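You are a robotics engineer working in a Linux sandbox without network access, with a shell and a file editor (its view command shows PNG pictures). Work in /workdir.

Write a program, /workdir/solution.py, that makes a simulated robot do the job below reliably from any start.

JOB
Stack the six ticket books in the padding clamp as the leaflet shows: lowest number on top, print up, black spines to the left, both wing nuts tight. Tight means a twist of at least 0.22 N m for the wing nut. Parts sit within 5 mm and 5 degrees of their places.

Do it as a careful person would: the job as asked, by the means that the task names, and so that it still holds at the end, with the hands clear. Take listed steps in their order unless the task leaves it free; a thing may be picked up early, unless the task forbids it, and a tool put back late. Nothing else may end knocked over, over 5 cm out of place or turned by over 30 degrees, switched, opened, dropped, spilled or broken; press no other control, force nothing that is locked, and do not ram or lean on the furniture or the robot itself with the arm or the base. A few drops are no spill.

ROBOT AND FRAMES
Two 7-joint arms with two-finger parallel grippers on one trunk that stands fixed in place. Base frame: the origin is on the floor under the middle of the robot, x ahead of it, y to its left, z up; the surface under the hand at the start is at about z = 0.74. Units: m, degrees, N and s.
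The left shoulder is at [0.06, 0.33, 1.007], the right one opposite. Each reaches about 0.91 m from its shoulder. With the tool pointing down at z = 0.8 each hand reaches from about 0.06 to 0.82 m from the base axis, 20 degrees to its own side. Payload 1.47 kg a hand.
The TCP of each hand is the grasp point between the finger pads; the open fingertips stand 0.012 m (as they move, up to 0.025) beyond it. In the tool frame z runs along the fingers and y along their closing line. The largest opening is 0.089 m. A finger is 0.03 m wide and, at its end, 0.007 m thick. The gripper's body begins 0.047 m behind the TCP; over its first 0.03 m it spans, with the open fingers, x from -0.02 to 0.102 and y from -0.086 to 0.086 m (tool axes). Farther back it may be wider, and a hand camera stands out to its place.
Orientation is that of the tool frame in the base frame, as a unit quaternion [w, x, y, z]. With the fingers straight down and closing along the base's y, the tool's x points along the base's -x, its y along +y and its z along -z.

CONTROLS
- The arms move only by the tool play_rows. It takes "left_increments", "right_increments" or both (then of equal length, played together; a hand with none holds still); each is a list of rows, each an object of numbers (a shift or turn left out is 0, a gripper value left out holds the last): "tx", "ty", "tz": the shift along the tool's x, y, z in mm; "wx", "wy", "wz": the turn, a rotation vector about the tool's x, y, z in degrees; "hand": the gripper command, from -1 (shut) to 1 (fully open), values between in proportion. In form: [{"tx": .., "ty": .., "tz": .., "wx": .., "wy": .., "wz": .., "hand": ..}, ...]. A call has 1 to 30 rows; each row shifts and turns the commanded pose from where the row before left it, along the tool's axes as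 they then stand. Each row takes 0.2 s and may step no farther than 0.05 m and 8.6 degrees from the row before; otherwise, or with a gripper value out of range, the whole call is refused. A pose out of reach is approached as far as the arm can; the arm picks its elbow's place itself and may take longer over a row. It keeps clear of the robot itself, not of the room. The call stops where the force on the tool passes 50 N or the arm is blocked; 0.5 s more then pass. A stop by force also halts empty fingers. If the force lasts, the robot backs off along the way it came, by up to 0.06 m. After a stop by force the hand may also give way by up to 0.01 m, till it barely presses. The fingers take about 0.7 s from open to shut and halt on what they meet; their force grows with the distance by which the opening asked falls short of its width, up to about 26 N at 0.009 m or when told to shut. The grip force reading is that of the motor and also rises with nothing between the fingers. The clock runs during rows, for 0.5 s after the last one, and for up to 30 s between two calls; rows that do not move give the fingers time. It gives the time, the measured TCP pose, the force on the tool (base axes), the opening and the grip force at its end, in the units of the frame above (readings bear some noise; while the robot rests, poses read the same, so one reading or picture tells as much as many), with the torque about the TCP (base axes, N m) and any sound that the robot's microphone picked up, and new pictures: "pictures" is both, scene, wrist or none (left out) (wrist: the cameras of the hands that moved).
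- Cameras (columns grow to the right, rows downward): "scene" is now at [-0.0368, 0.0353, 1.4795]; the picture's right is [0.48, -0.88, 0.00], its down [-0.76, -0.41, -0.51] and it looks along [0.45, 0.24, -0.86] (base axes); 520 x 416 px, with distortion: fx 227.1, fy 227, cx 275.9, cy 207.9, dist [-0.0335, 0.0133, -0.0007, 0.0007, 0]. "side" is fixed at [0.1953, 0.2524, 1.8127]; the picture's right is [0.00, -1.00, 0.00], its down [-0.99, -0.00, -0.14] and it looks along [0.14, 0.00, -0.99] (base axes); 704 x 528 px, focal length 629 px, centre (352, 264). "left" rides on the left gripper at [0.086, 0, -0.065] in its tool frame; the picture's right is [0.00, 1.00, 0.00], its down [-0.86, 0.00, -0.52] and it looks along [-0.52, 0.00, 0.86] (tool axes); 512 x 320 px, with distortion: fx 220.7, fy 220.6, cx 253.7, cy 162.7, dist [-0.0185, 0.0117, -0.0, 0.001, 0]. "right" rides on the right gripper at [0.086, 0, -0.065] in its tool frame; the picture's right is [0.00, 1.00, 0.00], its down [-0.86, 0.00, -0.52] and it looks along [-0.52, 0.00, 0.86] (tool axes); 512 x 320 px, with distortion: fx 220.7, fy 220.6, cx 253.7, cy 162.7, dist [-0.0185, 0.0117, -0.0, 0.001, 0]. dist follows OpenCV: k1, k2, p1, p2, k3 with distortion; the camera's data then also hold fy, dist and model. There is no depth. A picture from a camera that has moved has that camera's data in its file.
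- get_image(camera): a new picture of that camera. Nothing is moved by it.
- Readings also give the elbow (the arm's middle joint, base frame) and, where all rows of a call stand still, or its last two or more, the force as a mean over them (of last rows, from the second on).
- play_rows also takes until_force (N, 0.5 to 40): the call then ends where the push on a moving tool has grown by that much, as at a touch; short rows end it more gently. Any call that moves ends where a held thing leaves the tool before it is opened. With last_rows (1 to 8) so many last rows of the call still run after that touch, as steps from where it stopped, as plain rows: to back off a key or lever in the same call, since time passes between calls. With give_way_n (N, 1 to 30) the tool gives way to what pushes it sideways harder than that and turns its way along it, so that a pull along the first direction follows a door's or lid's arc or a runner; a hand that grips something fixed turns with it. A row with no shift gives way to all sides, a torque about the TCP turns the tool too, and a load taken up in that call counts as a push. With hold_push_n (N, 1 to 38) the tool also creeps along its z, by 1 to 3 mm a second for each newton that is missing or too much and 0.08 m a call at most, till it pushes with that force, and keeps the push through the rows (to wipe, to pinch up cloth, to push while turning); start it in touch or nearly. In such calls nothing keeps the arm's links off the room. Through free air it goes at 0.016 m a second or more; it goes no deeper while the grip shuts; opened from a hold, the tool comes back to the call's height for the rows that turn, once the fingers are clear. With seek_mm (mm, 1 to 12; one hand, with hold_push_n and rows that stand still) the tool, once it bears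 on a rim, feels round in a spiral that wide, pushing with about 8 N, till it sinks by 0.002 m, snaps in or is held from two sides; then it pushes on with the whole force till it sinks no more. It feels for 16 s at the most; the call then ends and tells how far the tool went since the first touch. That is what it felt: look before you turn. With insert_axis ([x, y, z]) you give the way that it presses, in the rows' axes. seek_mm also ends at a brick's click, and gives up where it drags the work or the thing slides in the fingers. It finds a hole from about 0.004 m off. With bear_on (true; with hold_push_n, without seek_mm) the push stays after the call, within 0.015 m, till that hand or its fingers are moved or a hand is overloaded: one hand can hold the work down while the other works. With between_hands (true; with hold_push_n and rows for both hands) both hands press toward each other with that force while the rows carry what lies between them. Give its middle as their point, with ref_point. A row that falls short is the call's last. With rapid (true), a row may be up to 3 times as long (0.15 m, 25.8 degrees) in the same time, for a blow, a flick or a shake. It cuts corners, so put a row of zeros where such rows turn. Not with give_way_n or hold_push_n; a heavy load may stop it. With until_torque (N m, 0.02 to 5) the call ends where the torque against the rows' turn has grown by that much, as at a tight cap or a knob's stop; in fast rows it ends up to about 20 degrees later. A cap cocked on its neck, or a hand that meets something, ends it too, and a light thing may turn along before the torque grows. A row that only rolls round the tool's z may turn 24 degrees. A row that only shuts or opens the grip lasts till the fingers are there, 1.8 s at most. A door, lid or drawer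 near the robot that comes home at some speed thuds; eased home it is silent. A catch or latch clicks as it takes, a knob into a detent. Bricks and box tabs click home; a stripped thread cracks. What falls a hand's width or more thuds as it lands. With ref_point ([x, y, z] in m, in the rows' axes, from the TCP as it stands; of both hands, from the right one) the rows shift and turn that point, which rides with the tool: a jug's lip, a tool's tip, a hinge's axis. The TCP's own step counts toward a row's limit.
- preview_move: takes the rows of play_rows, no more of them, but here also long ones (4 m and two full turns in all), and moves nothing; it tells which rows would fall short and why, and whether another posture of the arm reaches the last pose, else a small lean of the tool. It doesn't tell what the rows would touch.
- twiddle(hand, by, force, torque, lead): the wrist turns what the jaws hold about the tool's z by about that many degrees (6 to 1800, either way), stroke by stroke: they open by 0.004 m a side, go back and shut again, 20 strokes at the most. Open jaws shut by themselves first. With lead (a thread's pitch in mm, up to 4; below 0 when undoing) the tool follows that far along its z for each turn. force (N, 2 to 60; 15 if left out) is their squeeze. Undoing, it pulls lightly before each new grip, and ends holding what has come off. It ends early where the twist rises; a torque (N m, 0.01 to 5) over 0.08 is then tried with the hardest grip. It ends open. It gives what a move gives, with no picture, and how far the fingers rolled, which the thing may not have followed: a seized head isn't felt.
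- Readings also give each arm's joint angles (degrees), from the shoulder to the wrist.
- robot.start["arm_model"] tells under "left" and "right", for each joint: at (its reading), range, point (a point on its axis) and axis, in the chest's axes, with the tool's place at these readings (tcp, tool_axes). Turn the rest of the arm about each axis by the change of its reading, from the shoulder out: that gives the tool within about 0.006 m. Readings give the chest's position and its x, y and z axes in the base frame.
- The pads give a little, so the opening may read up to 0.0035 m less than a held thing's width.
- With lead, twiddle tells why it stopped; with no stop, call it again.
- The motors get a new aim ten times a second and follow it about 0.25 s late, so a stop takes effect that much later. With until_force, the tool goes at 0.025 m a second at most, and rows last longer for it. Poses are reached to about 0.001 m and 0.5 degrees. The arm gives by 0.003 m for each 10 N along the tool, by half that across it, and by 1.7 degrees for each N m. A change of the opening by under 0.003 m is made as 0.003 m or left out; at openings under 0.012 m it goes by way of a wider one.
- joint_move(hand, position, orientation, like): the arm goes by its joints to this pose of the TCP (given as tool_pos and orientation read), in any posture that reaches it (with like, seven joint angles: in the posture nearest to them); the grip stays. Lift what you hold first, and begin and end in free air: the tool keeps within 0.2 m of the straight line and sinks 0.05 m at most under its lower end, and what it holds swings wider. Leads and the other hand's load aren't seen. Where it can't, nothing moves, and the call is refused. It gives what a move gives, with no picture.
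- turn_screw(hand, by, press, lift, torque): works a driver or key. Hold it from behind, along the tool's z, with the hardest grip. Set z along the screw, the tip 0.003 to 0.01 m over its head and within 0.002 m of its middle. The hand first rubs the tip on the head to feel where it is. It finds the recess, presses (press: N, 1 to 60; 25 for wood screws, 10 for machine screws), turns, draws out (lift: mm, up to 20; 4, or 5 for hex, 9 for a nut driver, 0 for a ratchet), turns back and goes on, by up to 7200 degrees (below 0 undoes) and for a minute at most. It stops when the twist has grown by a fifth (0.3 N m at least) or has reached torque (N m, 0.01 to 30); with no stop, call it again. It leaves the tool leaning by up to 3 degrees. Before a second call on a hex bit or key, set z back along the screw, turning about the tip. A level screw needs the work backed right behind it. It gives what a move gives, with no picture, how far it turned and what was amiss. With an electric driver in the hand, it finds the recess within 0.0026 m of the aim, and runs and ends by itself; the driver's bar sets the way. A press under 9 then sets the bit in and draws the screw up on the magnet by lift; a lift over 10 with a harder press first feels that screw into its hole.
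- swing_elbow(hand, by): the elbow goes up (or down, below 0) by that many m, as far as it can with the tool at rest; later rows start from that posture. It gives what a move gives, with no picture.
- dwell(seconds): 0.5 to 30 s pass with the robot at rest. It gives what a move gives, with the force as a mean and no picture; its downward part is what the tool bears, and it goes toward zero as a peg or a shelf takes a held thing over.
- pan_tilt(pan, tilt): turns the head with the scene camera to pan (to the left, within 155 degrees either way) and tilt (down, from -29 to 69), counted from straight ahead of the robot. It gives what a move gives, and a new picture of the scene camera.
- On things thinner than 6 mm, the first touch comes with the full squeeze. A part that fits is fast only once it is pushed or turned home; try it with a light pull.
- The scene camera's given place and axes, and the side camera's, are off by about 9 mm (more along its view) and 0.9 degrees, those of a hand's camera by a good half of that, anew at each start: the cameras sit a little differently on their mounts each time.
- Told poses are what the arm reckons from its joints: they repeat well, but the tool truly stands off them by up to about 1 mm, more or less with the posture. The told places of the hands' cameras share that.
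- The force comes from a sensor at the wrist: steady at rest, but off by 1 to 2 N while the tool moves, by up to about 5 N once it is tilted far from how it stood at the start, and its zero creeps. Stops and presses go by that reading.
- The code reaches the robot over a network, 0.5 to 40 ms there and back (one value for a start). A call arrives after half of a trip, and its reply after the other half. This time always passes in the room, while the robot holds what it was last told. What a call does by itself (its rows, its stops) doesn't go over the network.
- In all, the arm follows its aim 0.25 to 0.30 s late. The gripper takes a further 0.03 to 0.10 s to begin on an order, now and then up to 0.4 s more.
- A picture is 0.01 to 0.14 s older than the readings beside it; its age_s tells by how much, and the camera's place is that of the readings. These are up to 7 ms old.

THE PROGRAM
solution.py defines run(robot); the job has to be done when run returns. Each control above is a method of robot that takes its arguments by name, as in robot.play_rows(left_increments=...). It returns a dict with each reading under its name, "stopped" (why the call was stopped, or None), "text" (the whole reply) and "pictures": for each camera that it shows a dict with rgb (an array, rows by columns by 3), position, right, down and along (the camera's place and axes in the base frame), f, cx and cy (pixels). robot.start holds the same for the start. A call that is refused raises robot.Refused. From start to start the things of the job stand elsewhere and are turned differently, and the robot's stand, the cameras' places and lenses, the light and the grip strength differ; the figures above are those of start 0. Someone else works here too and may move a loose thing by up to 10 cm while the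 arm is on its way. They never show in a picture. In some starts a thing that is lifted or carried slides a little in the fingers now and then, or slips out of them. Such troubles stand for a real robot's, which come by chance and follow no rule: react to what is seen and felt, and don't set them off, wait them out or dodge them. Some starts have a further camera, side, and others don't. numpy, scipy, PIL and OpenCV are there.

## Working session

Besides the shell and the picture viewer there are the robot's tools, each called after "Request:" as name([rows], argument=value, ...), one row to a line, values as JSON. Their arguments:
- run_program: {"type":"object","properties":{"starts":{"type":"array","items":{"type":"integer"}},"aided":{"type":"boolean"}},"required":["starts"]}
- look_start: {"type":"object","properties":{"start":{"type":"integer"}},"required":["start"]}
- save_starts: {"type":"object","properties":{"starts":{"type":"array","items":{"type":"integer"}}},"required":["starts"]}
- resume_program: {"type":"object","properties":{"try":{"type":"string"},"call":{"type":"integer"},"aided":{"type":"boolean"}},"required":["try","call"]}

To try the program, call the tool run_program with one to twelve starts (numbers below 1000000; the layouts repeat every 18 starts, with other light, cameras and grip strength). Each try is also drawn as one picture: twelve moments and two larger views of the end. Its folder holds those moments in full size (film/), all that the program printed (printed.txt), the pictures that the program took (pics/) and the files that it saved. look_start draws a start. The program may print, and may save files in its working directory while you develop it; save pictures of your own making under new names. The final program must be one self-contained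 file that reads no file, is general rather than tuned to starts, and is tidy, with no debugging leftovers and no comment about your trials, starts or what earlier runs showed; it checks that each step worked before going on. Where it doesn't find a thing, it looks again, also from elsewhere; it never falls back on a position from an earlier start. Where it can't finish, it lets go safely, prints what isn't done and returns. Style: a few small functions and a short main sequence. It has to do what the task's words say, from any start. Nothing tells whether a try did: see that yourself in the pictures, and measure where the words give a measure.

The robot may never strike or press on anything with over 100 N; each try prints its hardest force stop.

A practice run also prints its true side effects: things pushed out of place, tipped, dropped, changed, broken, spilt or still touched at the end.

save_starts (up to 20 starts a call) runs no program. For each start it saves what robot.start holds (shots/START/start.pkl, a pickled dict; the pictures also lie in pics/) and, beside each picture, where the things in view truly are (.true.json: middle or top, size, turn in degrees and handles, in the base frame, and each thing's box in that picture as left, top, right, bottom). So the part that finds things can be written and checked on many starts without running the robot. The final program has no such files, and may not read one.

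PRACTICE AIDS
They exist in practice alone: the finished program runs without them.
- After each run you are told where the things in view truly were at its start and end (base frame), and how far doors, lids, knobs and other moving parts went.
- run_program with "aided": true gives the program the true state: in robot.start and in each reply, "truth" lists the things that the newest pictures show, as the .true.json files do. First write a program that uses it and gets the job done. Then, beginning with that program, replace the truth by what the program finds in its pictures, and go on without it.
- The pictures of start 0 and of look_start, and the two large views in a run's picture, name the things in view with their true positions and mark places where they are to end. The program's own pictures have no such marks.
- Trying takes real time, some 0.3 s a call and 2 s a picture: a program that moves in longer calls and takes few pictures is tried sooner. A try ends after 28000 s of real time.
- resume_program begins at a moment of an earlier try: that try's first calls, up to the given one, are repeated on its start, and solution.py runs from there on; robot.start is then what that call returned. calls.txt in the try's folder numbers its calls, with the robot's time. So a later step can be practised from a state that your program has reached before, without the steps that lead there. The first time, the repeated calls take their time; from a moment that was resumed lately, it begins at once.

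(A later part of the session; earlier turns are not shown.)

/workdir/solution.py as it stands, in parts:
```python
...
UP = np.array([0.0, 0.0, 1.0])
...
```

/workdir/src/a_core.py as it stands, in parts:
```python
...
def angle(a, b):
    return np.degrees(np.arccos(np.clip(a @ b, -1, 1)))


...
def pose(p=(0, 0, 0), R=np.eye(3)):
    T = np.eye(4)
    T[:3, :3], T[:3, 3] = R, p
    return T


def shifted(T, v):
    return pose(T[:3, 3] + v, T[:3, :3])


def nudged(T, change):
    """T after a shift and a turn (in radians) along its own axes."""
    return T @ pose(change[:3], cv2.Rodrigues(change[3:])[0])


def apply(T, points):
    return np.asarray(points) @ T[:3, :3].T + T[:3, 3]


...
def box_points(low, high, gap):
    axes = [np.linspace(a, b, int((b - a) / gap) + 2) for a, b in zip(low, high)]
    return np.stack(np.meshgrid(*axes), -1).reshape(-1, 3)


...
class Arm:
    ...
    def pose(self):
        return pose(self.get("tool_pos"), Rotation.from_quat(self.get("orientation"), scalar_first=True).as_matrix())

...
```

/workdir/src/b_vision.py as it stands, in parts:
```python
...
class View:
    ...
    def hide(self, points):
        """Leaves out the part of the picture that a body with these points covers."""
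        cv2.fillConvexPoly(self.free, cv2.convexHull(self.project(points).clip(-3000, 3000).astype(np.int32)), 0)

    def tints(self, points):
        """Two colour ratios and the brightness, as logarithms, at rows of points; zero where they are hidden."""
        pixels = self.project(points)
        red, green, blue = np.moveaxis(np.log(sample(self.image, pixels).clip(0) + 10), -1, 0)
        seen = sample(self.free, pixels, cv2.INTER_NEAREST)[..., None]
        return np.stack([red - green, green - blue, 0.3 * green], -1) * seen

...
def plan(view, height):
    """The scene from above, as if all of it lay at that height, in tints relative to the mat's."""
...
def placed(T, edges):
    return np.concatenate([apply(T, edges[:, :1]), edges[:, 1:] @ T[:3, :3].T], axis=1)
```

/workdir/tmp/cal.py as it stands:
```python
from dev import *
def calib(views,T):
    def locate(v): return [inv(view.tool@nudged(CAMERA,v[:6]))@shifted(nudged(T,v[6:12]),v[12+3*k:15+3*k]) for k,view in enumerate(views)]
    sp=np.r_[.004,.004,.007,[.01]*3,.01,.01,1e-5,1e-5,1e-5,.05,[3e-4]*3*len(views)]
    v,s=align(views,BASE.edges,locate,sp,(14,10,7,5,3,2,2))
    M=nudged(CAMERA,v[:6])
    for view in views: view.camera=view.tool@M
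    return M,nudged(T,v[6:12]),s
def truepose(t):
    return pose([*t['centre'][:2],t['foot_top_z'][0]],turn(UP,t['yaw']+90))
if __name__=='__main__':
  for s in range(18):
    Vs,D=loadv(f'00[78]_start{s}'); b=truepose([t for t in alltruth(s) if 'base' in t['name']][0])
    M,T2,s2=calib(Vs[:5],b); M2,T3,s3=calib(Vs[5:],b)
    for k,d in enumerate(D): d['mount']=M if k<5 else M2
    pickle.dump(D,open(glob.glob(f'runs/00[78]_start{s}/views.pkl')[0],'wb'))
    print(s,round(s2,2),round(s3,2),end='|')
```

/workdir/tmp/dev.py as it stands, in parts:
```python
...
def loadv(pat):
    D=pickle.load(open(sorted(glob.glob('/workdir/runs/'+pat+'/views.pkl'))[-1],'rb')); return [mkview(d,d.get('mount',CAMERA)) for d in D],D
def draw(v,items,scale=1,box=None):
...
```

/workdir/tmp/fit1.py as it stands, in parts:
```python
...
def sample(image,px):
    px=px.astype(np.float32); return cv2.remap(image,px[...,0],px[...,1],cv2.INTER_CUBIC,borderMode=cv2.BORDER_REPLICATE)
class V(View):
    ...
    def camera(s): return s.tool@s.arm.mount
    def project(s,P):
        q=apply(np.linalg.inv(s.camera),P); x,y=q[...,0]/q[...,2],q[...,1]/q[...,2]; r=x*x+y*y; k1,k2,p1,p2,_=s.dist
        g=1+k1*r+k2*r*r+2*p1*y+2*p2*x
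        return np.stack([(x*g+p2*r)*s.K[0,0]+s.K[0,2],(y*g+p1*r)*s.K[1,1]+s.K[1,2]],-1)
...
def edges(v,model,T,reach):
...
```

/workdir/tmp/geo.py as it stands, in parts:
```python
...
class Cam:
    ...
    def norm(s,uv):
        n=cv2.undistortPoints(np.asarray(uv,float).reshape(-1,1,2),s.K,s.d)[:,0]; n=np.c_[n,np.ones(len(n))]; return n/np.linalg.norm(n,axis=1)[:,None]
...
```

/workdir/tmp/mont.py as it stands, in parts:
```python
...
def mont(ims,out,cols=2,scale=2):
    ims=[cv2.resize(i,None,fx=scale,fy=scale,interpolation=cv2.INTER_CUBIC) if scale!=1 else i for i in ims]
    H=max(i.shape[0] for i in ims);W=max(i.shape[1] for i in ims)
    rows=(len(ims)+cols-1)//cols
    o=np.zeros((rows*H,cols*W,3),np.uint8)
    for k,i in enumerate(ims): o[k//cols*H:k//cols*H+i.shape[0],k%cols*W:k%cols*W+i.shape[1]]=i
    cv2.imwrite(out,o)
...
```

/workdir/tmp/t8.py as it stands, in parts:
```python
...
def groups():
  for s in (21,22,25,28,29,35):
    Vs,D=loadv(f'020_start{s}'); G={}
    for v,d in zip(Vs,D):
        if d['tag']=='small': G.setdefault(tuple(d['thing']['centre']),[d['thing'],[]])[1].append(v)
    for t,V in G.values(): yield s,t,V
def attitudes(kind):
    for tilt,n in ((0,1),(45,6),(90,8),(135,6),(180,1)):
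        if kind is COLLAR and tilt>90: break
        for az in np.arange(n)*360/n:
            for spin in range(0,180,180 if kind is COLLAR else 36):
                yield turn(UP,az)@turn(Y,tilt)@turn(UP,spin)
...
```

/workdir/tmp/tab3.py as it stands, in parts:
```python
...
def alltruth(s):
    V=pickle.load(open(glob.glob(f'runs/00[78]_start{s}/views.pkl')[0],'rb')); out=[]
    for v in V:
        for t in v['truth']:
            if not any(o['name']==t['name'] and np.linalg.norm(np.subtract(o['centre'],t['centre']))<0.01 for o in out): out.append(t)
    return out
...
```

View /workdir/tmp/a.png

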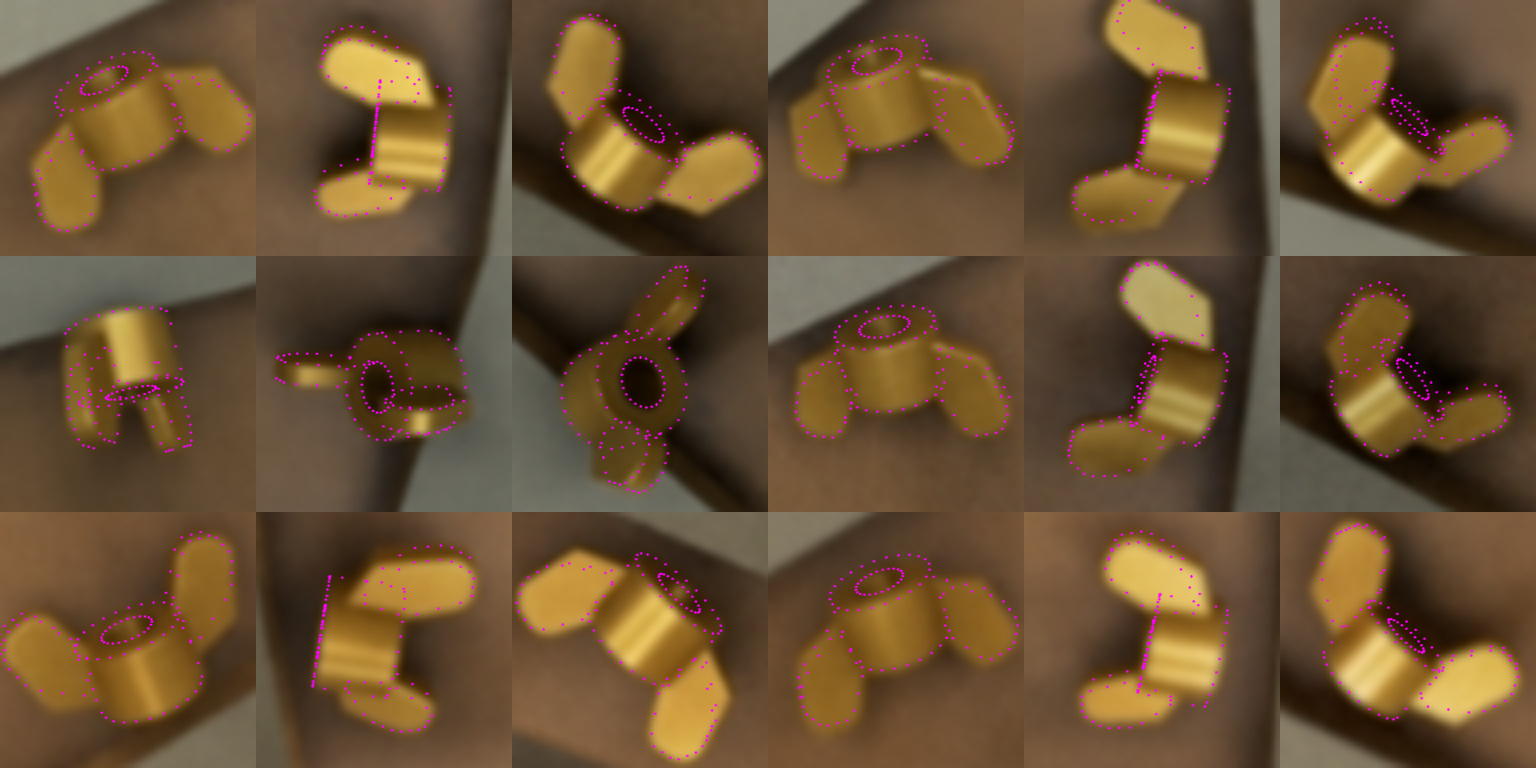

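```bash
cd /workdir && sed -i 's/^WING = .*/WING = np.array([[8.5, 3.5], [17.5, 9], [20, 16.3], [18, 20.7], [13.2, 21.2], [7.7, 12.5]]) \/ 1000/' src/c_parts.py && cat > tmp/t10.py <<'E'
from t8 import *
def oddness(view,mat,z=.755):
    points=GRID+z*UP; tints=view.tints(points)
    around=np.array([view.tints(points+.033*s*mat[:3,k]) for k in(0,1) for s in(1,-1)])
    gaps=np.where(around.any(-1),norm(around-tints,axis=-1),0)
    odd=np.sort(gaps,0)[1]*tints.any(-1)
    return cv2.GaussianBlur(odd.astype(np.float32),(0,0),2)
def solid(T,size): return apply(T,box_points([-size[0]/2,-size[1]/2,0],[size[0]/2,size[1]/2,size[2]],1))
def peaks(odd,n=6):
    pk=(odd==cv2.dilate(odd,np.ones((13,13))))&(odd>0.02)
    o=np.argsort(-odd[pk])[:n]; return GRID[pk][o],odd[pk][o]
if __name__=='__main__':
  ims=[]
  for s in range(18):
    Vs,D=loadv(f'00[78]_start{s}'); A=alltruth(s); b=truepose([t for t in A if 'base' in t['name']][0]); mat=shifted(b,[.045,0,-.012])
    line=''
    for k in (0,3,7):
        v=Vs[k]
        for t in A:
            if t['name'] in('steel collar','wing nut'): continue
            sz=np.array(t['size'])[[1,0,2]]+[.008,.008,0]; sz[2]=t['foot_top_z'][1]-t['foot_top_z'][0]
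            if 'base' in t['name']:
                sz[2]=.022
                for y in(.108,-.108): v.hide(solid(shifted(b,[0,y,0]),[.014,.014,.175]))
            v.hide(solid(truepose(t),sz))
        v.hide(solid(shifted(b,[.164,-.235,0]),[.056,.148,.018]))
        odd=oddness(v,mat); out=(np.abs(apply(inv(mat),GRID))[...,:2]-[.155,.39]).max(-1); odd*=out<.035
        P,h=peaks(odd); small=[t for t in A if t['name'] in('steel collar','wing nut')]
        for p,x in zip(P,h):
            d=[norm(p[:2]-t['centre'][:2]) for t in small]; j=np.argmin(d)
            line+=f" {small[j]['name'][0].upper()}{x*100:.0f}({d[j]*1e3:.0f})" if d[j]<.02 else f' {x*100:.0f}'
        line+=' |'
        if s in(2,3,10): ims.append(cv2.applyColorMap((odd[::-1,::-1]*800).clip(0,255).astype(np.uint8),cv2.COLORMAP_JET)[40:240,60:480])
    print(s,line)
  mont(ims,'tmp/a.png',3,1.2)
E
python tmp/t10.py
```

```text
0  W65(5) W58(6) 21 18 18 15 | W49(2) 16 8 S8(3) 7 6 | W51(4) 19 17 17 9 8 |
1  W61(7) W59(4) 25 21 19 15 | W49(4) 26 18 11 11 S10(1) | W34(5) 18 16 10 S8(4) 7 |
2  W59(2) W59(5) 19 18 16 15 | W46(2) 13 9 5 5 5 | W24(3) 19 17 16 9 S8(4) |
3  W48(7) W47(10) 25 S25(7) 21 17 | W43(7) 13 13 S12(4) 10 6 | W24(2) 16 16 S13(2) 12 7 |
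4  W60(9) W43(10) S21(6) 16 13 10 | W45(7) 23 S17(1) 13 12 6 | W17(8) 15 15 14 S14(2) 12 |
5  W61(7) W52(4) 23 S18(9) 17 12 | W46(2) 12 11 S11(1) 6 5 | W25(3) 17 16 S16(6) 12 7 |
6  W60(4) W55(7) 19 18 17 17 | W49(5) 10 9 9 S9(1) 5 | 18 17 W14(9) 7 7 7 |
7  W53(7) W31(4) 21 21 18 S18(5) | W38(2) 17 S9(3) 7 7 6 | 20 17 W16(9) 8 7 7 |
8  W60(4) W58(7) 20 20 19 18 | W49(1) S13(8) 12 11 11 10 | W46(1) 21 20 9 8 S8(2) |
9  W63(4) W50(5) 24 S22(4) 16 15 | W50(3) S12(5) 11 10 9 8 | W19(14) W18(12) 16 15 11 S8(3) |
10  W41(7) W36(2) S25(5) 18 18 15 | W43(7) S19(3) 11 10 9 5 | W53(5) 21 17 16 13 5 |
11  W64(5) W48(8) S25(1) 20 15 14 | W52(3) S19(2) 11 6 5 5 | W49(7) 18 S16(1) 15 15 7 |
12  W51(5) W26(3) 19 19 16 15 | W47(4) 20 12 S11(6) S9(8) 8 | 19 19 W19(6) 18 8 7 |
13  W69(7) W32(3) 26 S19(8) 16 13 | W52(4) 12 10 7 S7(12) 5 | 18 16 W14(6) 14 S12(1) 7 |
14  W54(3) W54(6) S16(7) 16 14 14 | W51(1) 11 S10(8) 9 8 S8(5) | W42(4) 21 15 14 6 5 |
15  W49(4) W37(5) 22 S16(11) 15 15 | W36(3) 10 10 S7(4) 7 6 | W27(1) 19 17 S14(5) 10 7 |
16  W53(2) W50(3) 23 22 21 19 | W49(2) 13 13 12 S10(1) 5 | W45(2) 19 18 18 S14(3) 8 |
17  W46(8) W24(14) 22 S19(10) 13 10 | W41(7) S18(7) 11 7 6 6 | W53(5) S18(7) 16 15 13 12 |
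```

View /workdir/tmp/a.png

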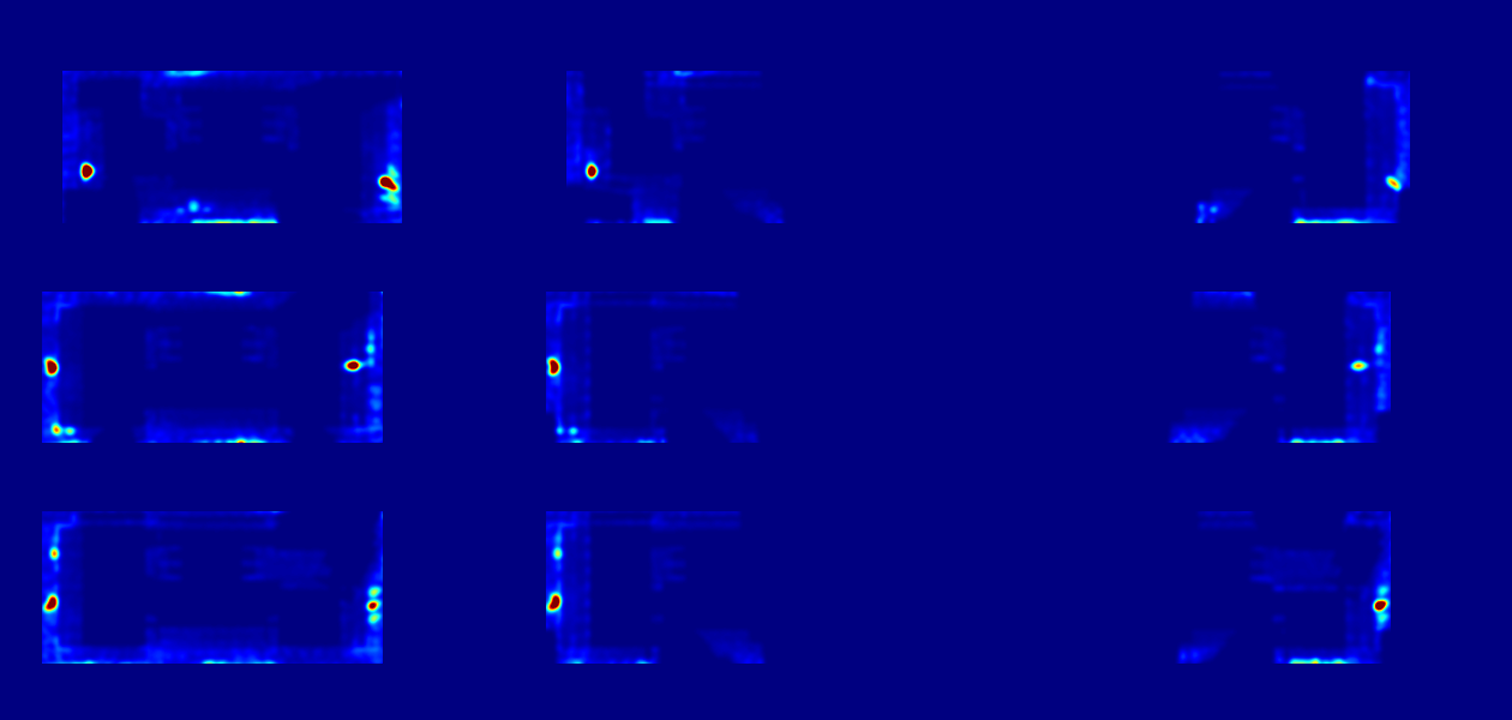

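```bash
cd /workdir && cat > tmp/t11.py <<'E'
from t8 import *
ims=[]
for s,k in ((0,0),(0,7),(2,7),(3,7),(4,3),(4,7),(10,0),(11,3),(13,3),(15,3),(9,3),(7,3)):
    Vs,D=loadv(f'00[78]_start{s}'); v=Vs[k]
    L=np.log(cv2.GaussianBlur(v.image,(0,0),1.0)+10); idx=(L[...,0]-2*L[...,1]+L[...,2]); 
    mat=np.median(idx[(np.abs(L[...,0]-L[...,1]-.03)<.07)&(L[...,1]>4.3)])
    a=v.image[:,:,::-1].clip(0,255).astype(np.uint8); b=cv2.applyColorMap(((idx-mat)*900+100).clip(0,255).astype(np.uint8),cv2.COLORMAP_JET)
    sl=(slice(0,270),slice(0,256) if k==3 else slice(256,512))
    ims+=[a[sl],b[sl]]
mont(ims,'tmp/a.png',6,1)
E
python tmp/t11.py
```

```text
(no output)
```

View /workdir/tmp/a.png

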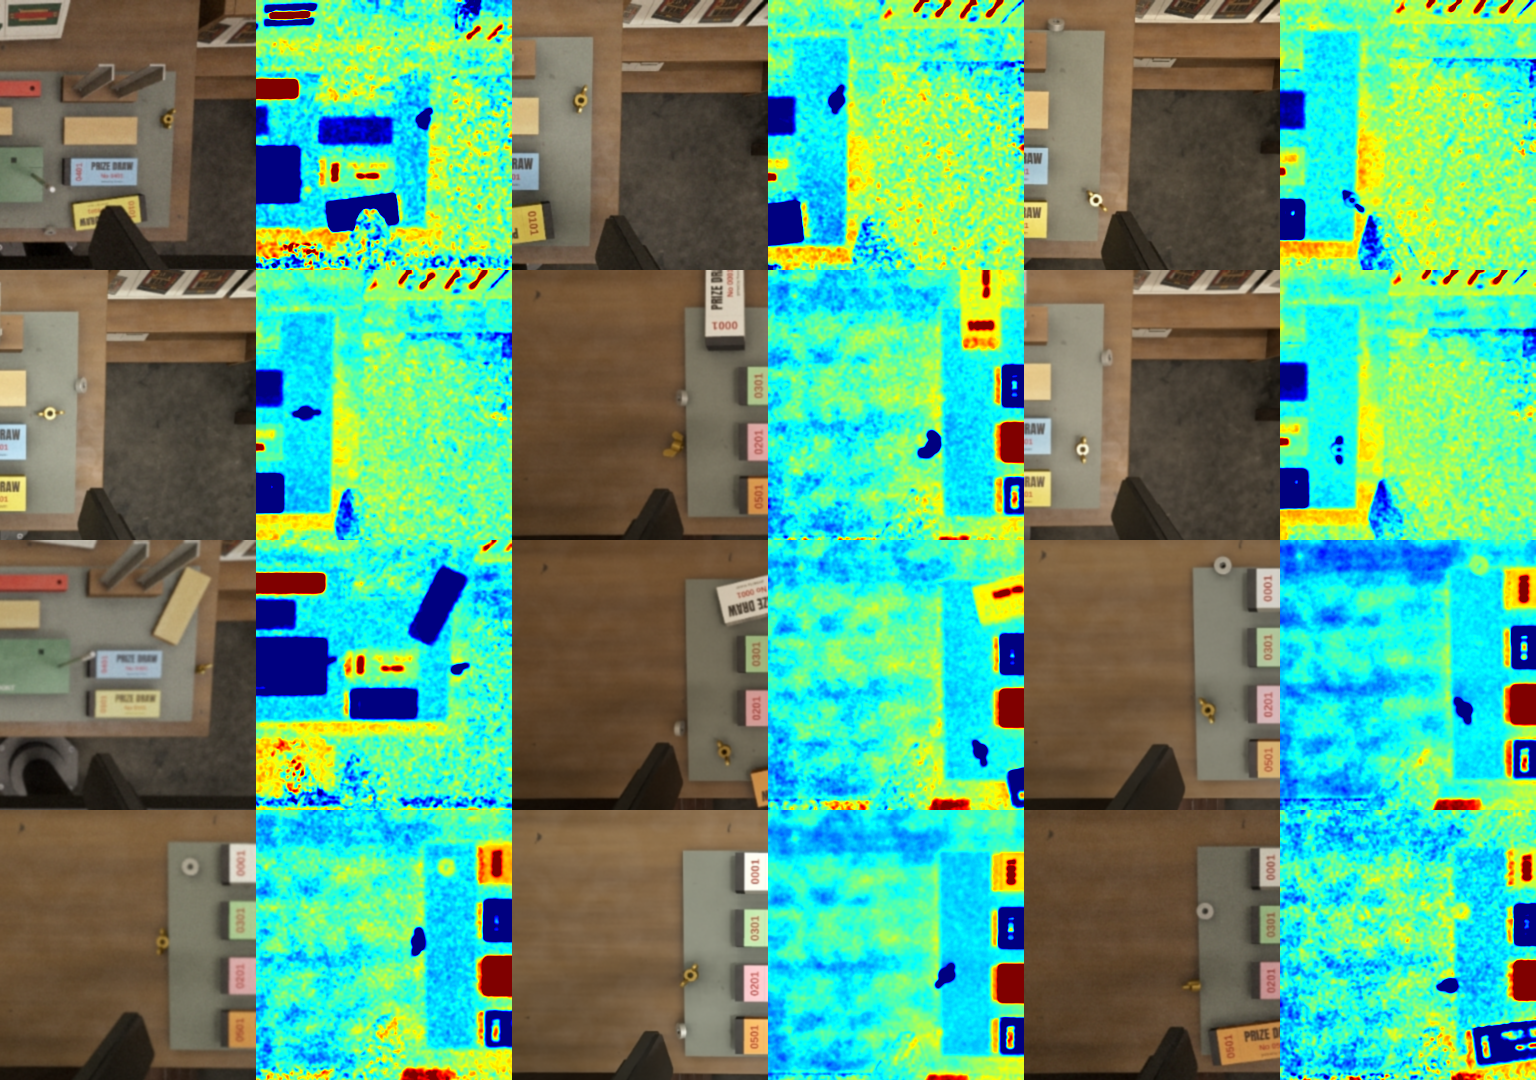

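```bash
cd /workdir && cat > tmp/t12.py <<'E'
from t8 import *
from t10 import solid,peaks
def roundness(view,z=.755,floor=1.0):
    gx,gy=(cv2.Sobel(view.image,-1,*d)/8 for d in((1,0),(0,1)))
    g=((gx+1j*gy)**2).sum(-1); mag=np.clip(np.sqrt(abs(g))-floor,0,6)*cv2.erode(view.free,np.ones((5,5)))
    bins=np.round(np.angle(g)/(np.pi/2)).astype(int)%4
    px=view.project(GRID+z*UP)
    sig=220*.007/(view.camera[2,3]-z)
    e=np.array([sample(cv2.GaussianBlur((mag*(bins==k)).astype(np.float32),(0,0),sig),px,cv2.INTER_LINEAR) for k in range(4)])
    return e.prod(0).clip(0)**.25 if GEO else e.min(0)
GEO=0
if __name__=='__main__':
  ims=[]
  for s in range(18):
    Vs,D=loadv(f'00[78]_start{s}'); A=alltruth(s); b=truepose([t for t in A if 'base' in t['name']][0]); mat=shifted(b,[.045,0,-.012])
    line=''
    for k in (0,3,7):
        v=Vs[k]
        for t in A:
            if t['name'] in('steel collar','wing nut'): continue
            sz=np.array(t['size'])[[1,0,2]]+[.008,.008,0]; sz[2]=t['foot_top_z'][1]-t['foot_top_z'][0]
            if 'base' in t['name']:
                sz[2]=.022
                for y in(.108,-.108): v.hide(solid(shifted(b,[0,y,0]),[.014,.014,.175]))
            v.hide(solid(truepose(t),sz))
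        v.hide(solid(shifted(b,[.164,-.235,0]),[.056,.148,.018]))
        odd=roundness(v); out=(np.abs(apply(inv(mat),GRID))[...,:2]-[.155,.39]).max(-1); odd*=out<.035
        P,h=peaks(odd,5); small=[t for t in A if t['name'] in('steel collar','wing nut')]
        for p,x in zip(P,h):
            d=[norm(p[:2]-t['centre'][:2]) for t in small]; j=np.argmin(d)
            line+=f" {small[j]['name'][0].upper()}{x*100:.0f}({d[j]*1e3:.0f})" if d[j]<.02 else f' {x*100:.0f}'
        line+=' |'
        if s in(2,3,10): ims.append(cv2.applyColorMap((odd[::-1,::-1]*400).clip(0,255).astype(np.uint8),cv2.COLORMAP_JET)[40:240,60:480])
    print(s,line)
  mont(ims,'tmp/a.png',3,1.2)
E
python tmp/t12.py
```

```text
0  W129(8) S124(2) W123(16) S78(7) 75 | S125(2) W123(9) 44 40 40 | W121(4) S85(15) 83 57 57 |
1  S118(1) W117(10) S101(11) W97(15) 36 | S120(1) W83(15) 58 27 21 | W120(8) S117(4) 65 57 53 |
2  S136(6) W126(8) W92(13) 64 57 | W113(13) W108(17) 59 43 34 | W122(2) S109(8) S87(4) 67 44 |
3  S120(11) 114 W101(15) S101(4) 73 | S101(11) W83(2) 51 40 35 | W127(7) S94(9) 73 55 54 |
4  W129(9) S96(4) W90(8) 47 42 | W101(18) W97(6) S69(8) 39 34 | W121(8) S83(9) 47 47 46 |
5  S132(3) W127(4) S125(3) W106(6) 59 | S127(3) W105(17) 65 37 34 | W132(4) S115(3) 52 51 41 |
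6  W140(8) S133(1) W125(10) 78 64 | W124(9) S119(2) 58 43 36 | W138(3) S128(1) 56 49 48 |
7  S131(7) W129(9) S120(13) W80(14) 78 | S120(3) W75(3) 46 38 37 | W127(6) 91 61 44 39 |
8  S137(5) S132(5) W131(16) W110(18) 72 | S122(3) W106(16) W95(18) 36 29 | S118(2) W114(5) 75 52 50 |
9  W138(10) W121(11) S113(4) S98(6) 46 | W121(7) S94(9) 58 54 33 | W129(7) S127(3) 74 43 42 |
10  S108(5) W91(19) W89(16) W85(15) 67 | W113(8) S81(14) 57 35 29 | W105(17) 74 59 50 42 |
11  S132(6) W120(7) W116(12) S99(5) 51 | W104(9) S80(8) 29 28 26 | S132(4) W82(3) 42 38 37 |
12  S135(4) W127(10) S126(2) W81(8) 73 | S123(2) S118(4) W109(1) 73 44 | W122(8) 73 45 35 29 |
13  S139(4) S126(3) W124(7) W117(12) W109(19) | S125(3) W106(17) 56 36 27 | S134(4) W132(9) 61 54 53 |
14  S136(3) S126(4) W114(14) W100(9) 99 | S131(6) S117(2) W89(12) 52 47 | W94(8) W92(18) 54 53 52 |
15  W133(12) S128(1) S128(6) W103(8) 65 | S126(2) W115(3) 69 38 26 | W125(8) S124(6) 82 50 49 |
16  S132(4) S129(4) W121(13) W105(11) 76 | W126(6) S125(4) 47 40 39 | S129(3) W123(2) 62 54 47 |
17  S128(1) S109(1) W89(3) W56(15) 52 | S134(1) W101(8) 81 27 24 | S126(3) W99(15) 61 49 47 |
```

```bash
cd /workdir && cat > tmp/t13.py <<'E'
from t8 import *
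from t10 import solid,peaks
def signs(view,kind,z=.753):
    gx,gy=(cv2.Sobel(view.image,-1,*d)/8 for d in((1,0),(0,1)))
    g=((gx+1j*gy)**2).sum(-1); mag=np.clip(np.sqrt(abs(g))-1,0,6)*cv2.erode(view.free,np.ones((5,5)))
    bins=np.round(np.angle(g)/(np.pi/2)).astype(int)%4
    px=view.project(GRID+z*UP)
    e=np.array([cv2.GaussianBlur(sample(cv2.blur((mag*(bins==k)).astype(np.float32),(3,3)),px,cv2.INTER_LINEAR),(0,0),3) for k in range(4)])
    t=plan(view,z); brass=cv2.GaussianBlur(((t[...,1]-t[...,0]>.2)&(t[...,0]>.05)&(t[...,1]>.3)).astype(np.float32),(0,0),3)
    return brass if kind is NUT else e.min(0)*(brass<.01)
def search(views,kind,c,rng):
    mid=pose([0,0,kind.size[2]/2]); edges=placed(inv(mid),kind.edges); sp=[.004]*3+[.4]*3
    A=list(attitudes(kind)); starts=[pose(c+rng.normal(0,.004,3),A[k%len(A)]) for k in range(220)]; best=[]
    for gen in range(4):
        best=sorted(best+[fit(views,edges,T,sp,(7,4,2) if gen==0 else (5,3,2,2)) for T in starts],key=lambda r:-r[1])[:20]
        starts=[nudged(T,rng.normal(0,1,6)*([.0015]*3+[.25]*3)) for T,_ in best*3]
    return best[0][0]@inv(mid),best[0][1]
if __name__=='__main__':
  rng=np.random.default_rng(0); ims=[]
  for s,t,V in groups():
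    kind=NUT if 'nut' in t['name'] else COLLAR; t0=time.time()
    m=sum(signs(v,kind) for v in V)/len(V)*(norm(GRID[...,:2]-t['centre'][:2],axis=-1)<.04); P,h=peaks(m,1); c=P[0]+.753*UP
    o=f"{s} {t['name'][:5]} {len(V)} {t['tilt']} h={h[0]:.2f} e={norm(c[:2]-t['centre'][:2])*1e3:.0f}"
    for k in range(2):
        T,sc=search(V,kind,c,rng); o+=f" | {angle(T[:3,2],UP):.0f} {norm(apply(T,[0,0,kind.size[2]/2])-t['centre'])*1e3:.1f} {sc:.2f}"
    print(o,f'{time.time()-t0:.1f}s')
E
python tmp/t13.py
```

```text
21 steel 3 49 h=0.74 e=1 | 51 1.5 0.67 | 51 1.6 0.68 5.6s
21 wing  3 90 h=0.64 e=1 | 91 2.1 0.47 | 90 1.5 0.55 7.2s
21 steel 3 46 h=0.59 e=7 | 47 1.4 0.80 | 47 1.4 0.80 5.1s
21 wing  3 0 h=0.53 e=1 | 4 0.3 0.58 | 1 0.3 0.47 7.0s
22 steel 3 47 h=0.59 e=1 | 47 4.0 0.53 | 48 4.0 0.54 5.0s
22 wing  3 90 h=0.61 e=5 | 77 10.4 0.38 | 95 2.4 0.45 6.9s
22 steel 3 47 h=0.69 e=8 | 48 2.1 0.55 | 47 2.4 0.58 4.8s
22 wing  3 0 h=0.52 e=1 | 6 2.9 0.51 | 12 2.7 0.49 6.2s
25 steel 3 0 h=0.64 e=6 | 1 0.4 0.75 | 1 0.4 0.75 4.8s
25 wing  3 53 h=0.56 e=2 | 63 2.5 0.44 | 52 0.4 0.55 6.8s
25 steel 1 0 h=0.86 e=5 | 1 0.7 0.93 | 2 1.3 0.94 2.0s
25 wing  3 0 h=0.52 e=0 | 4 0.9 0.63 | 4 0.6 0.63 7.2s
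28 steel 3 41 h=0.64 e=3 | 43 1.0 0.86 | 43 1.0 0.87 5.4s
28 wing  3 90 h=0.60 e=4 | 90 1.0 0.52 | 99 1.5 0.46 7.2s
28 wing  3 23 h=0.54 e=3 | 23 0.8 0.68 | 23 0.8 0.69 6.7s
29 steel 3 90 h=0.50 e=5 | 90 0.8 0.72 | 91 0.8 0.73 5.0s
29 wing  3 0 h=0.51 e=1 | 5 0.8 0.63 | 1 0.6 0.68 7.3s
29 steel 3 0 h=0.73 e=4 | 1 0.7 0.70 | 1 0.7 0.71 5.0s
29 wing  3 90 h=0.59 e=3 | 91 0.4 0.56 | 88 1.2 0.39 6.9s
35 steel 3 0 h=0.73 e=2 | 1 0.4 0.78 | 1 0.4 0.78 5.2s
35 wing  3 90 h=0.60 e=3 | 95 1.2 0.48 | 95 1.3 0.48 6.9s
35 steel 3 0 h=0.74 e=3 | 1 1.2 0.80 | 1 1.2 0.80 5.0s
35 wing  3 127 h=0.60 e=2 | 127 2.0 0.60 | 54 10.6 0.41 6.6s
```

```bash
cd /workdir && cat > tmp/t14.py <<'E'
from t13 import *
def cue(view,kind):
    r,g,b=np.moveaxis(np.log(view.image+10),-1,0); k=2*g-r-b
    if kind is NUT: return cv2.GaussianBlur(((k-np.median(k[view.free>0])>.2)&(r-g>.05)).astype(np.float32),(0,0),1.5)
    gx,gy=(cv2.Sobel(view.image,-1,*d)/8 for d in((1,0),(0,1)))
    return cv2.GaussianBlur(np.sqrt((gx**2+gy**2).sum(-1)).clip(0,6)/6,(0,0),1.5)
def search(views,kind,c,rng,N=4000):
    mid=pose([0,0,kind.size[2]/2]); edges=placed(inv(mid),kind.edges); sp=[.003]*3+[.3]*3
    pts=np.unique(edges[:,0].round(4),axis=0); pts=pts[rng.permutation(len(pts))[:70]]; cues=[cue(v,kind) for v in views]
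    def cover(R,p): 
        P=pts@R.transpose(0,2,1)+p[:,None]
        return np.mean([sample(q,v.project(P),cv2.INTER_LINEAR).mean(1) for q,v in zip(cues,views)],0)
    R=Rotation.random(N,rng).as_matrix(); p=c+rng.normal(0,.004,(N,3))
    for keep in (400,100,40):
        o=np.argsort(-cover(R,p))[:keep]; R,p=R[o],p[o]; n=N//keep
        if keep>40:
          j=np.repeat(np.arange(keep),n); R2=R[j]@Rotation.from_rotvec(rng.normal(0,.15,(N,3))).as_matrix(); p2=p[j]+rng.normal(0,.0015,(N,3))
          o=cover(R2,p2).reshape(keep,n).argmax(1)+n*np.arange(keep); R,p=R2[o],p2[o]
    res=sorted((fit(views,edges,pose(a,b),sp,(5,3,3,2,2,2)) for a,b in zip(p,R)),key=lambda r:-r[1])
    return res[0][0]@inv(mid),res[0][1]
if __name__=='__main__':
  rng=np.random.default_rng(0); ims=[]
  for s,t,V in groups():
    kind=NUT if 'nut' in t['name'] else COLLAR; t0=time.time()
    m=sum(signs(v,kind) for v in V)/len(V)*(norm(GRID[...,:2]-t['centre'][:2],axis=-1)<.04); P,h=peaks(m,1); c=P[0]+.753*UP
    o=f"{s} {t['name'][:5]} {len(V)} {t['tilt']} h={h[0]:.2f} e={norm(c[:2]-t['centre'][:2])*1e3:.0f}"
    for k in range(4):
        T,sc=search(V,kind,c,rng); o+=f" | {angle(T[:3,2],UP):.0f} {norm(apply(T,[0,0,kind.size[2]/2])-t['centre'])*1e3:.1f} {sc:.2f}"
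    print(o,f'{time.time()-t0:.1f}s')
E
python tmp/t14.py
```

```text
21 steel 3 49 h=0.74 e=1 | 50 0.4 0.65 | 131 0.3 0.65 | 50 0.4 0.65 | 129 1.4 0.66 2.6s
21 wing  3 90 h=0.64 e=1 | 91 1.4 0.58 | 91 1.5 0.58 | 91 1.5 0.58 | 90 1.5 0.56 3.0s
21 steel 3 46 h=0.59 e=7 | 47 1.4 0.79 | 47 1.4 0.80 | 47 1.4 0.80 | 133 1.4 0.80 2.5s
21 wing  3 0 h=0.53 e=1 | 1 0.2 0.66 | 9 0.2 0.53 | 109 8.1 0.40 | 96 7.9 0.36 3.0s
22 steel 3 47 h=0.59 e=1 | 132 4.0 0.54 | 47 4.0 0.52 | 135 4.1 0.52 | 134 4.0 0.52 2.5s
22 wing  3 90 h=0.61 e=5 | 98 1.9 0.44 | 94 2.5 0.44 | 94 3.6 0.44 | 89 3.0 0.43 3.4s
22 steel 3 47 h=0.69 e=8 | 47 2.1 0.57 | 47 2.1 0.57 | 133 2.0 0.58 | 133 2.0 0.57 2.6s
22 wing  3 0 h=0.52 e=1 | 112 9.0 0.39 | 120 8.2 0.42 | 4 2.9 0.49 | 96 8.2 0.41 3.2s
25 steel 3 0 h=0.64 e=6 | 1 0.5 0.74 | 179 0.4 0.74 | 180 0.4 0.74 | 178 0.5 0.74 2.5s
25 wing  3 53 h=0.56 e=2 | 54 0.6 0.61 | 54 0.6 0.61 | 54 0.6 0.61 | 54 0.6 0.62 3.0s
25 steel 1 0 h=0.86 e=5 | 178 0.6 0.94 | 2 0.7 0.93 | 179 0.2 0.92 | 2 1.4 0.93 0.9s
25 wing  3 0 h=0.52 e=0 | 112 7.6 0.43 | 118 6.1 0.43 | 118 6.0 0.43 | 118 6.1 0.43 3.0s
28 steel 3 41 h=0.64 e=3 | 43 1.0 0.86 | 137 1.0 0.86 | 43 1.0 0.86 | 43 1.0 0.86 2.4s
28 wing  3 90 h=0.60 e=4 | 89 1.0 0.52 | 89 1.0 0.52 | 89 1.0 0.52 | 90 1.0 0.52 3.0s
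28 wing  3 23 h=0.54 e=3 | 23 0.8 0.69 | 23 0.8 0.68 | 23 0.8 0.69 | 23 0.8 0.68 2.9s
29 steel 3 90 h=0.50 e=5 | 90 0.7 0.66 | 90 0.6 0.65 | 91 0.6 0.66 | 89 0.6 0.66 2.4s
29 wing  3 0 h=0.51 e=1 | 1 0.5 0.68 | 108 7.9 0.40 | 112 7.3 0.39 | 111 7.5 0.43 2.9s
29 steel 3 0 h=0.73 e=4 | 179 0.7 0.70 | 179 0.7 0.70 | 180 0.7 0.70 | 179 0.7 0.70 2.7s
29 wing  3 90 h=0.59 e=3 | 90 0.4 0.56 | 90 0.4 0.57 | 90 0.5 0.57 | 90 0.4 0.57 3.2s
35 steel 3 0 h=0.73 e=2 | 1 0.4 0.78 | 179 0.4 0.78 | 179 0.4 0.78 | 179 0.4 0.78 2.7s
35 wing  3 90 h=0.60 e=3 | 95 1.3 0.48 | 31 3.4 0.33 | 95 1.2 0.48 | 96 1.6 0.48 3.3s
35 steel 3 0 h=0.74 e=3 | 1 1.2 0.80 | 179 1.2 0.79 | 179 1.2 0.79 | 1 1.2 0.79 2.7s
35 wing  3 127 h=0.60 e=2 | 128 1.9 0.60 | 129 0.8 0.54 | 127 2.0 0.60 | 127 2.0 0.60 3.3s
```

```bash
cd /workdir && cat > tmp/v5.py <<'E'
from t14 import *
ims=[]
for s,t,V in groups():
    if 'nut' not in t['name']: continue
    for v in V:
        r,g,b=np.moveaxis(np.log(v.image+10),-1,0); k=2*g-r-b; k2=g-b
        ims.append(draw(v,[],2,(t['centre'],64))); im=v.image
        v.image=np.dstack([(k2-np.median(k2[v.free>0]))*300+50,cue(v,NUT)*255,(k-np.median(k[v.free>0]))*400]).astype(np.float32)[:,:,[2,2,2]]; ims.append(draw(v,[],2,(t['centre'],64)))
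mont(ims,'tmp/a.png',12,1)
E
python tmp/v5.py
```

```text
(no output)
```

View /workdir/tmp/a.png

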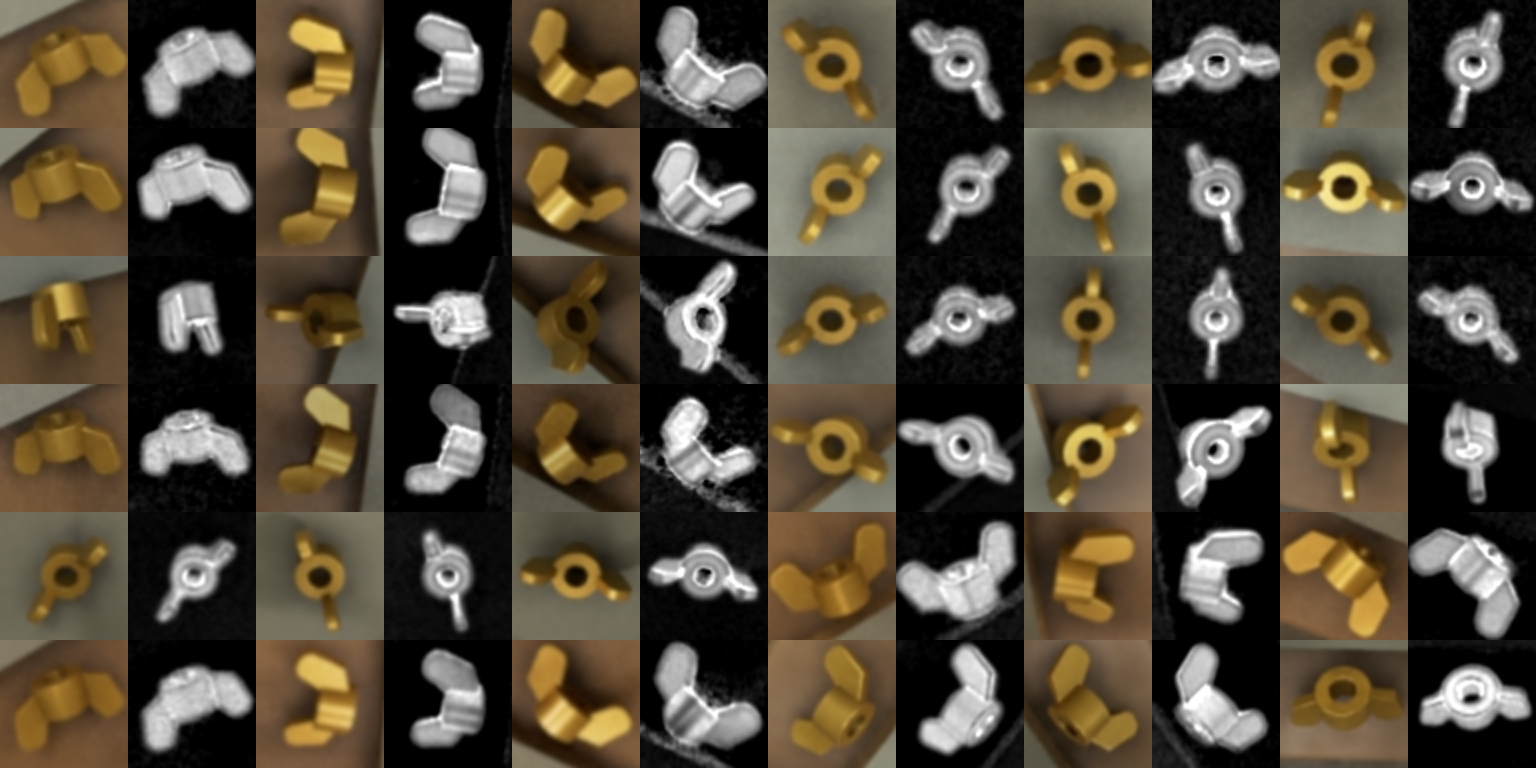

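```bash
cd /workdir && cat > tmp/t15.py <<'E'
from t13 import *
def cue(view,kind):
    r,g,b=np.moveaxis(np.log(view.image+10),-1,0); k=2*g-r-b
    if kind is NUT: return cv2.GaussianBlur((k-np.median(k[view.free>0])>.15).astype(np.float32),(0,0),1)
    gx,gy=(cv2.Sobel(view.image,-1,*d)/8 for d in((1,0),(0,1)))
    return cv2.GaussianBlur(np.sqrt((gx**2+gy**2).sum(-1)).clip(0,6)/6,(0,0),1.5)
def search(views,kind,c,rng,N=300):
    mid=pose([0,0,kind.size[2]/2]); edges=placed(inv(mid),kind.edges); sp=[.003]*3+[.3]*3
    pts=rng.permutation(np.unique(edges[:,0].round(4),axis=0))[:70]; cues=[cue(v,kind) for v in views]
    def cover(R,p): 
        P=pts@R.transpose(0,2,1)+p[:,None]
        return np.mean([sample(q,v.project(P),cv2.INTER_LINEAR).mean(1) for q,v in zip(cues,views)],0)
    R=Rotation.from_euler('ZYZ',rng.uniform(0,2*np.pi,(N,3))).as_matrix(); p=c+rng.normal(0,.005,(N,3)); sc=cover(R,p)
    for size in np.geomspace(1,.15,60):
        R2=R@Rotation.from_rotvec(rng.normal(0,.4*size,(N,3))).as_matrix(); p2=p+rng.normal(0,.003*size,(N,3)); s2=cover(R2,p2)
        b=s2>sc; R[b],p[b],sc[b]=R2[b],p2[b],s2[b]
    o=np.argsort(-sc)[:50]
    res=sorted((fit(views,edges,pose(a,b),sp,(5,3,3,2,2,2)) for a,b in zip(p[o],R[o])),key=lambda r:-r[1])
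    return res[0][0]@inv(mid),res[0][1]
if __name__=='__main__':
  rng=np.random.default_rng(0); ims=[]
  for s,t,V in groups():
    kind=NUT if 'nut' in t['name'] else COLLAR; t0=time.time()
    m=sum(signs(v,kind) for v in V)/len(V)*(norm(GRID[...,:2]-t['centre'][:2],axis=-1)<.04); P,h=peaks(m,1); c=P[0]+.756*UP
    o=f"{s} {t['name'][:5]} {len(V)} {t['tilt']} h={h[0]:.2f} e={norm(c[:2]-t['centre'][:2])*1e3:.0f}"
    for k in range(4):
        T,sc=search(V,kind,c,rng); o+=f" | {angle(T[:3,2],UP):.0f} {norm(apply(T,[0,0,kind.size[2]/2])-t['centre'])*1e3:.1f} {sc:.2f}"
    print(o,f'{time.time()-t0:.1f}s')
E
python tmp/t15.py
```

```text
21 steel 3 49 h=0.74 e=1 | 130 0.4 0.66 | 50 0.4 0.65 | 49 0.3 0.65 | 50 0.4 0.66 3.7s
21 wing  3 90 h=0.64 e=1 | 91 1.5 0.58 | 91 1.5 0.58 | 91 1.4 0.59 | 90 1.5 0.57 4.4s
21 steel 3 46 h=0.59 e=7 | 133 1.4 0.80 | 133 1.4 0.80 | 47 1.4 0.80 | 47 1.3 0.79 3.7s
21 wing  3 0 h=0.53 e=1 | 1 0.2 0.66 | 15 0.3 0.49 | 1 0.2 0.67 | 118 5.7 0.40 4.6s
22 steel 3 47 h=0.59 e=1 | 45 4.1 0.52 | 133 4.0 0.52 | 133 4.0 0.51 | 44 4.2 0.52 3.4s
22 wing  3 90 h=0.61 e=5 | 94 3.4 0.44 | 99 1.8 0.45 | 95 2.0 0.44 | 93 3.8 0.45 4.5s
22 steel 3 47 h=0.69 e=8 | 134 2.1 0.58 | 47 2.2 0.57 | 47 2.1 0.58 | 133 2.2 0.58 3.7s
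22 wing  3 0 h=0.52 e=1 | 7 2.7 0.50 | 107 9.4 0.40 | 6 2.9 0.50 | 3 2.6 0.53 4.5s
25 steel 3 0 h=0.64 e=6 | 1 0.5 0.74 | 179 0.5 0.74 | 1 0.4 0.74 | 1 0.5 0.74 3.8s
25 wing  3 53 h=0.56 e=2 | 54 0.6 0.62 | 54 0.6 0.61 | 54 0.6 0.62 | 54 0.6 0.61 4.4s
25 steel 1 0 h=0.86 e=5 | 178 1.1 0.93 | 1 0.4 0.93 | 178 1.3 0.93 | 178 0.9 0.93 1.3s
25 wing  3 0 h=0.52 e=0 | 1 0.5 0.72 | 110 7.8 0.42 | 1 0.4 0.71 | 75 6.2 0.38 4.4s
28 steel 3 41 h=0.64 e=3 | 137 1.0 0.86 | 43 1.0 0.86 | 137 1.0 0.86 | 43 1.0 0.86 4.5s
28 wing  3 90 h=0.60 e=4 | 89 1.0 0.52 | 89 1.0 0.51 | 90 1.0 0.52 | 90 1.0 0.52 4.4s
28 wing  3 23 h=0.54 e=3 | 23 0.8 0.69 | 23 0.8 0.69 | 23 0.8 0.69 | 23 0.8 0.68 4.3s
29 steel 3 90 h=0.50 e=5 | 90 0.6 0.67 | 89 0.8 0.71 | 91 0.6 0.66 | 90 0.7 0.66 3.6s
29 wing  3 0 h=0.51 e=1 | 0 0.5 0.69 | 1 0.5 0.69 | 111 7.5 0.43 | 1 0.6 0.68 4.2s
29 steel 3 0 h=0.73 e=4 | 179 0.7 0.70 | 1 0.7 0.71 | 1 0.7 0.70 | 180 0.7 0.70 3.7s
29 wing  3 90 h=0.59 e=3 | 90 0.4 0.57 | 90 0.5 0.57 | 90 0.6 0.57 | 90 0.5 0.57 4.3s
35 steel 3 0 h=0.73 e=2 | 1 0.4 0.78 | 179 0.4 0.78 | 179 0.4 0.78 | 180 0.4 0.79 3.5s
35 wing  3 90 h=0.60 e=3 | 95 1.3 0.47 | 95 1.3 0.48 | 96 1.6 0.47 | 95 1.2 0.48 4.4s
35 steel 3 0 h=0.74 e=3 | 1 1.2 0.80 | 1 1.2 0.79 | 1 1.2 0.80 | 1 1.2 0.79 3.5s
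35 wing  3 127 h=0.60 e=2 | 127 2.0 0.60 | 128 1.8 0.60 | 128 1.9 0.60 | 128 1.9 0.59 4.5s
```

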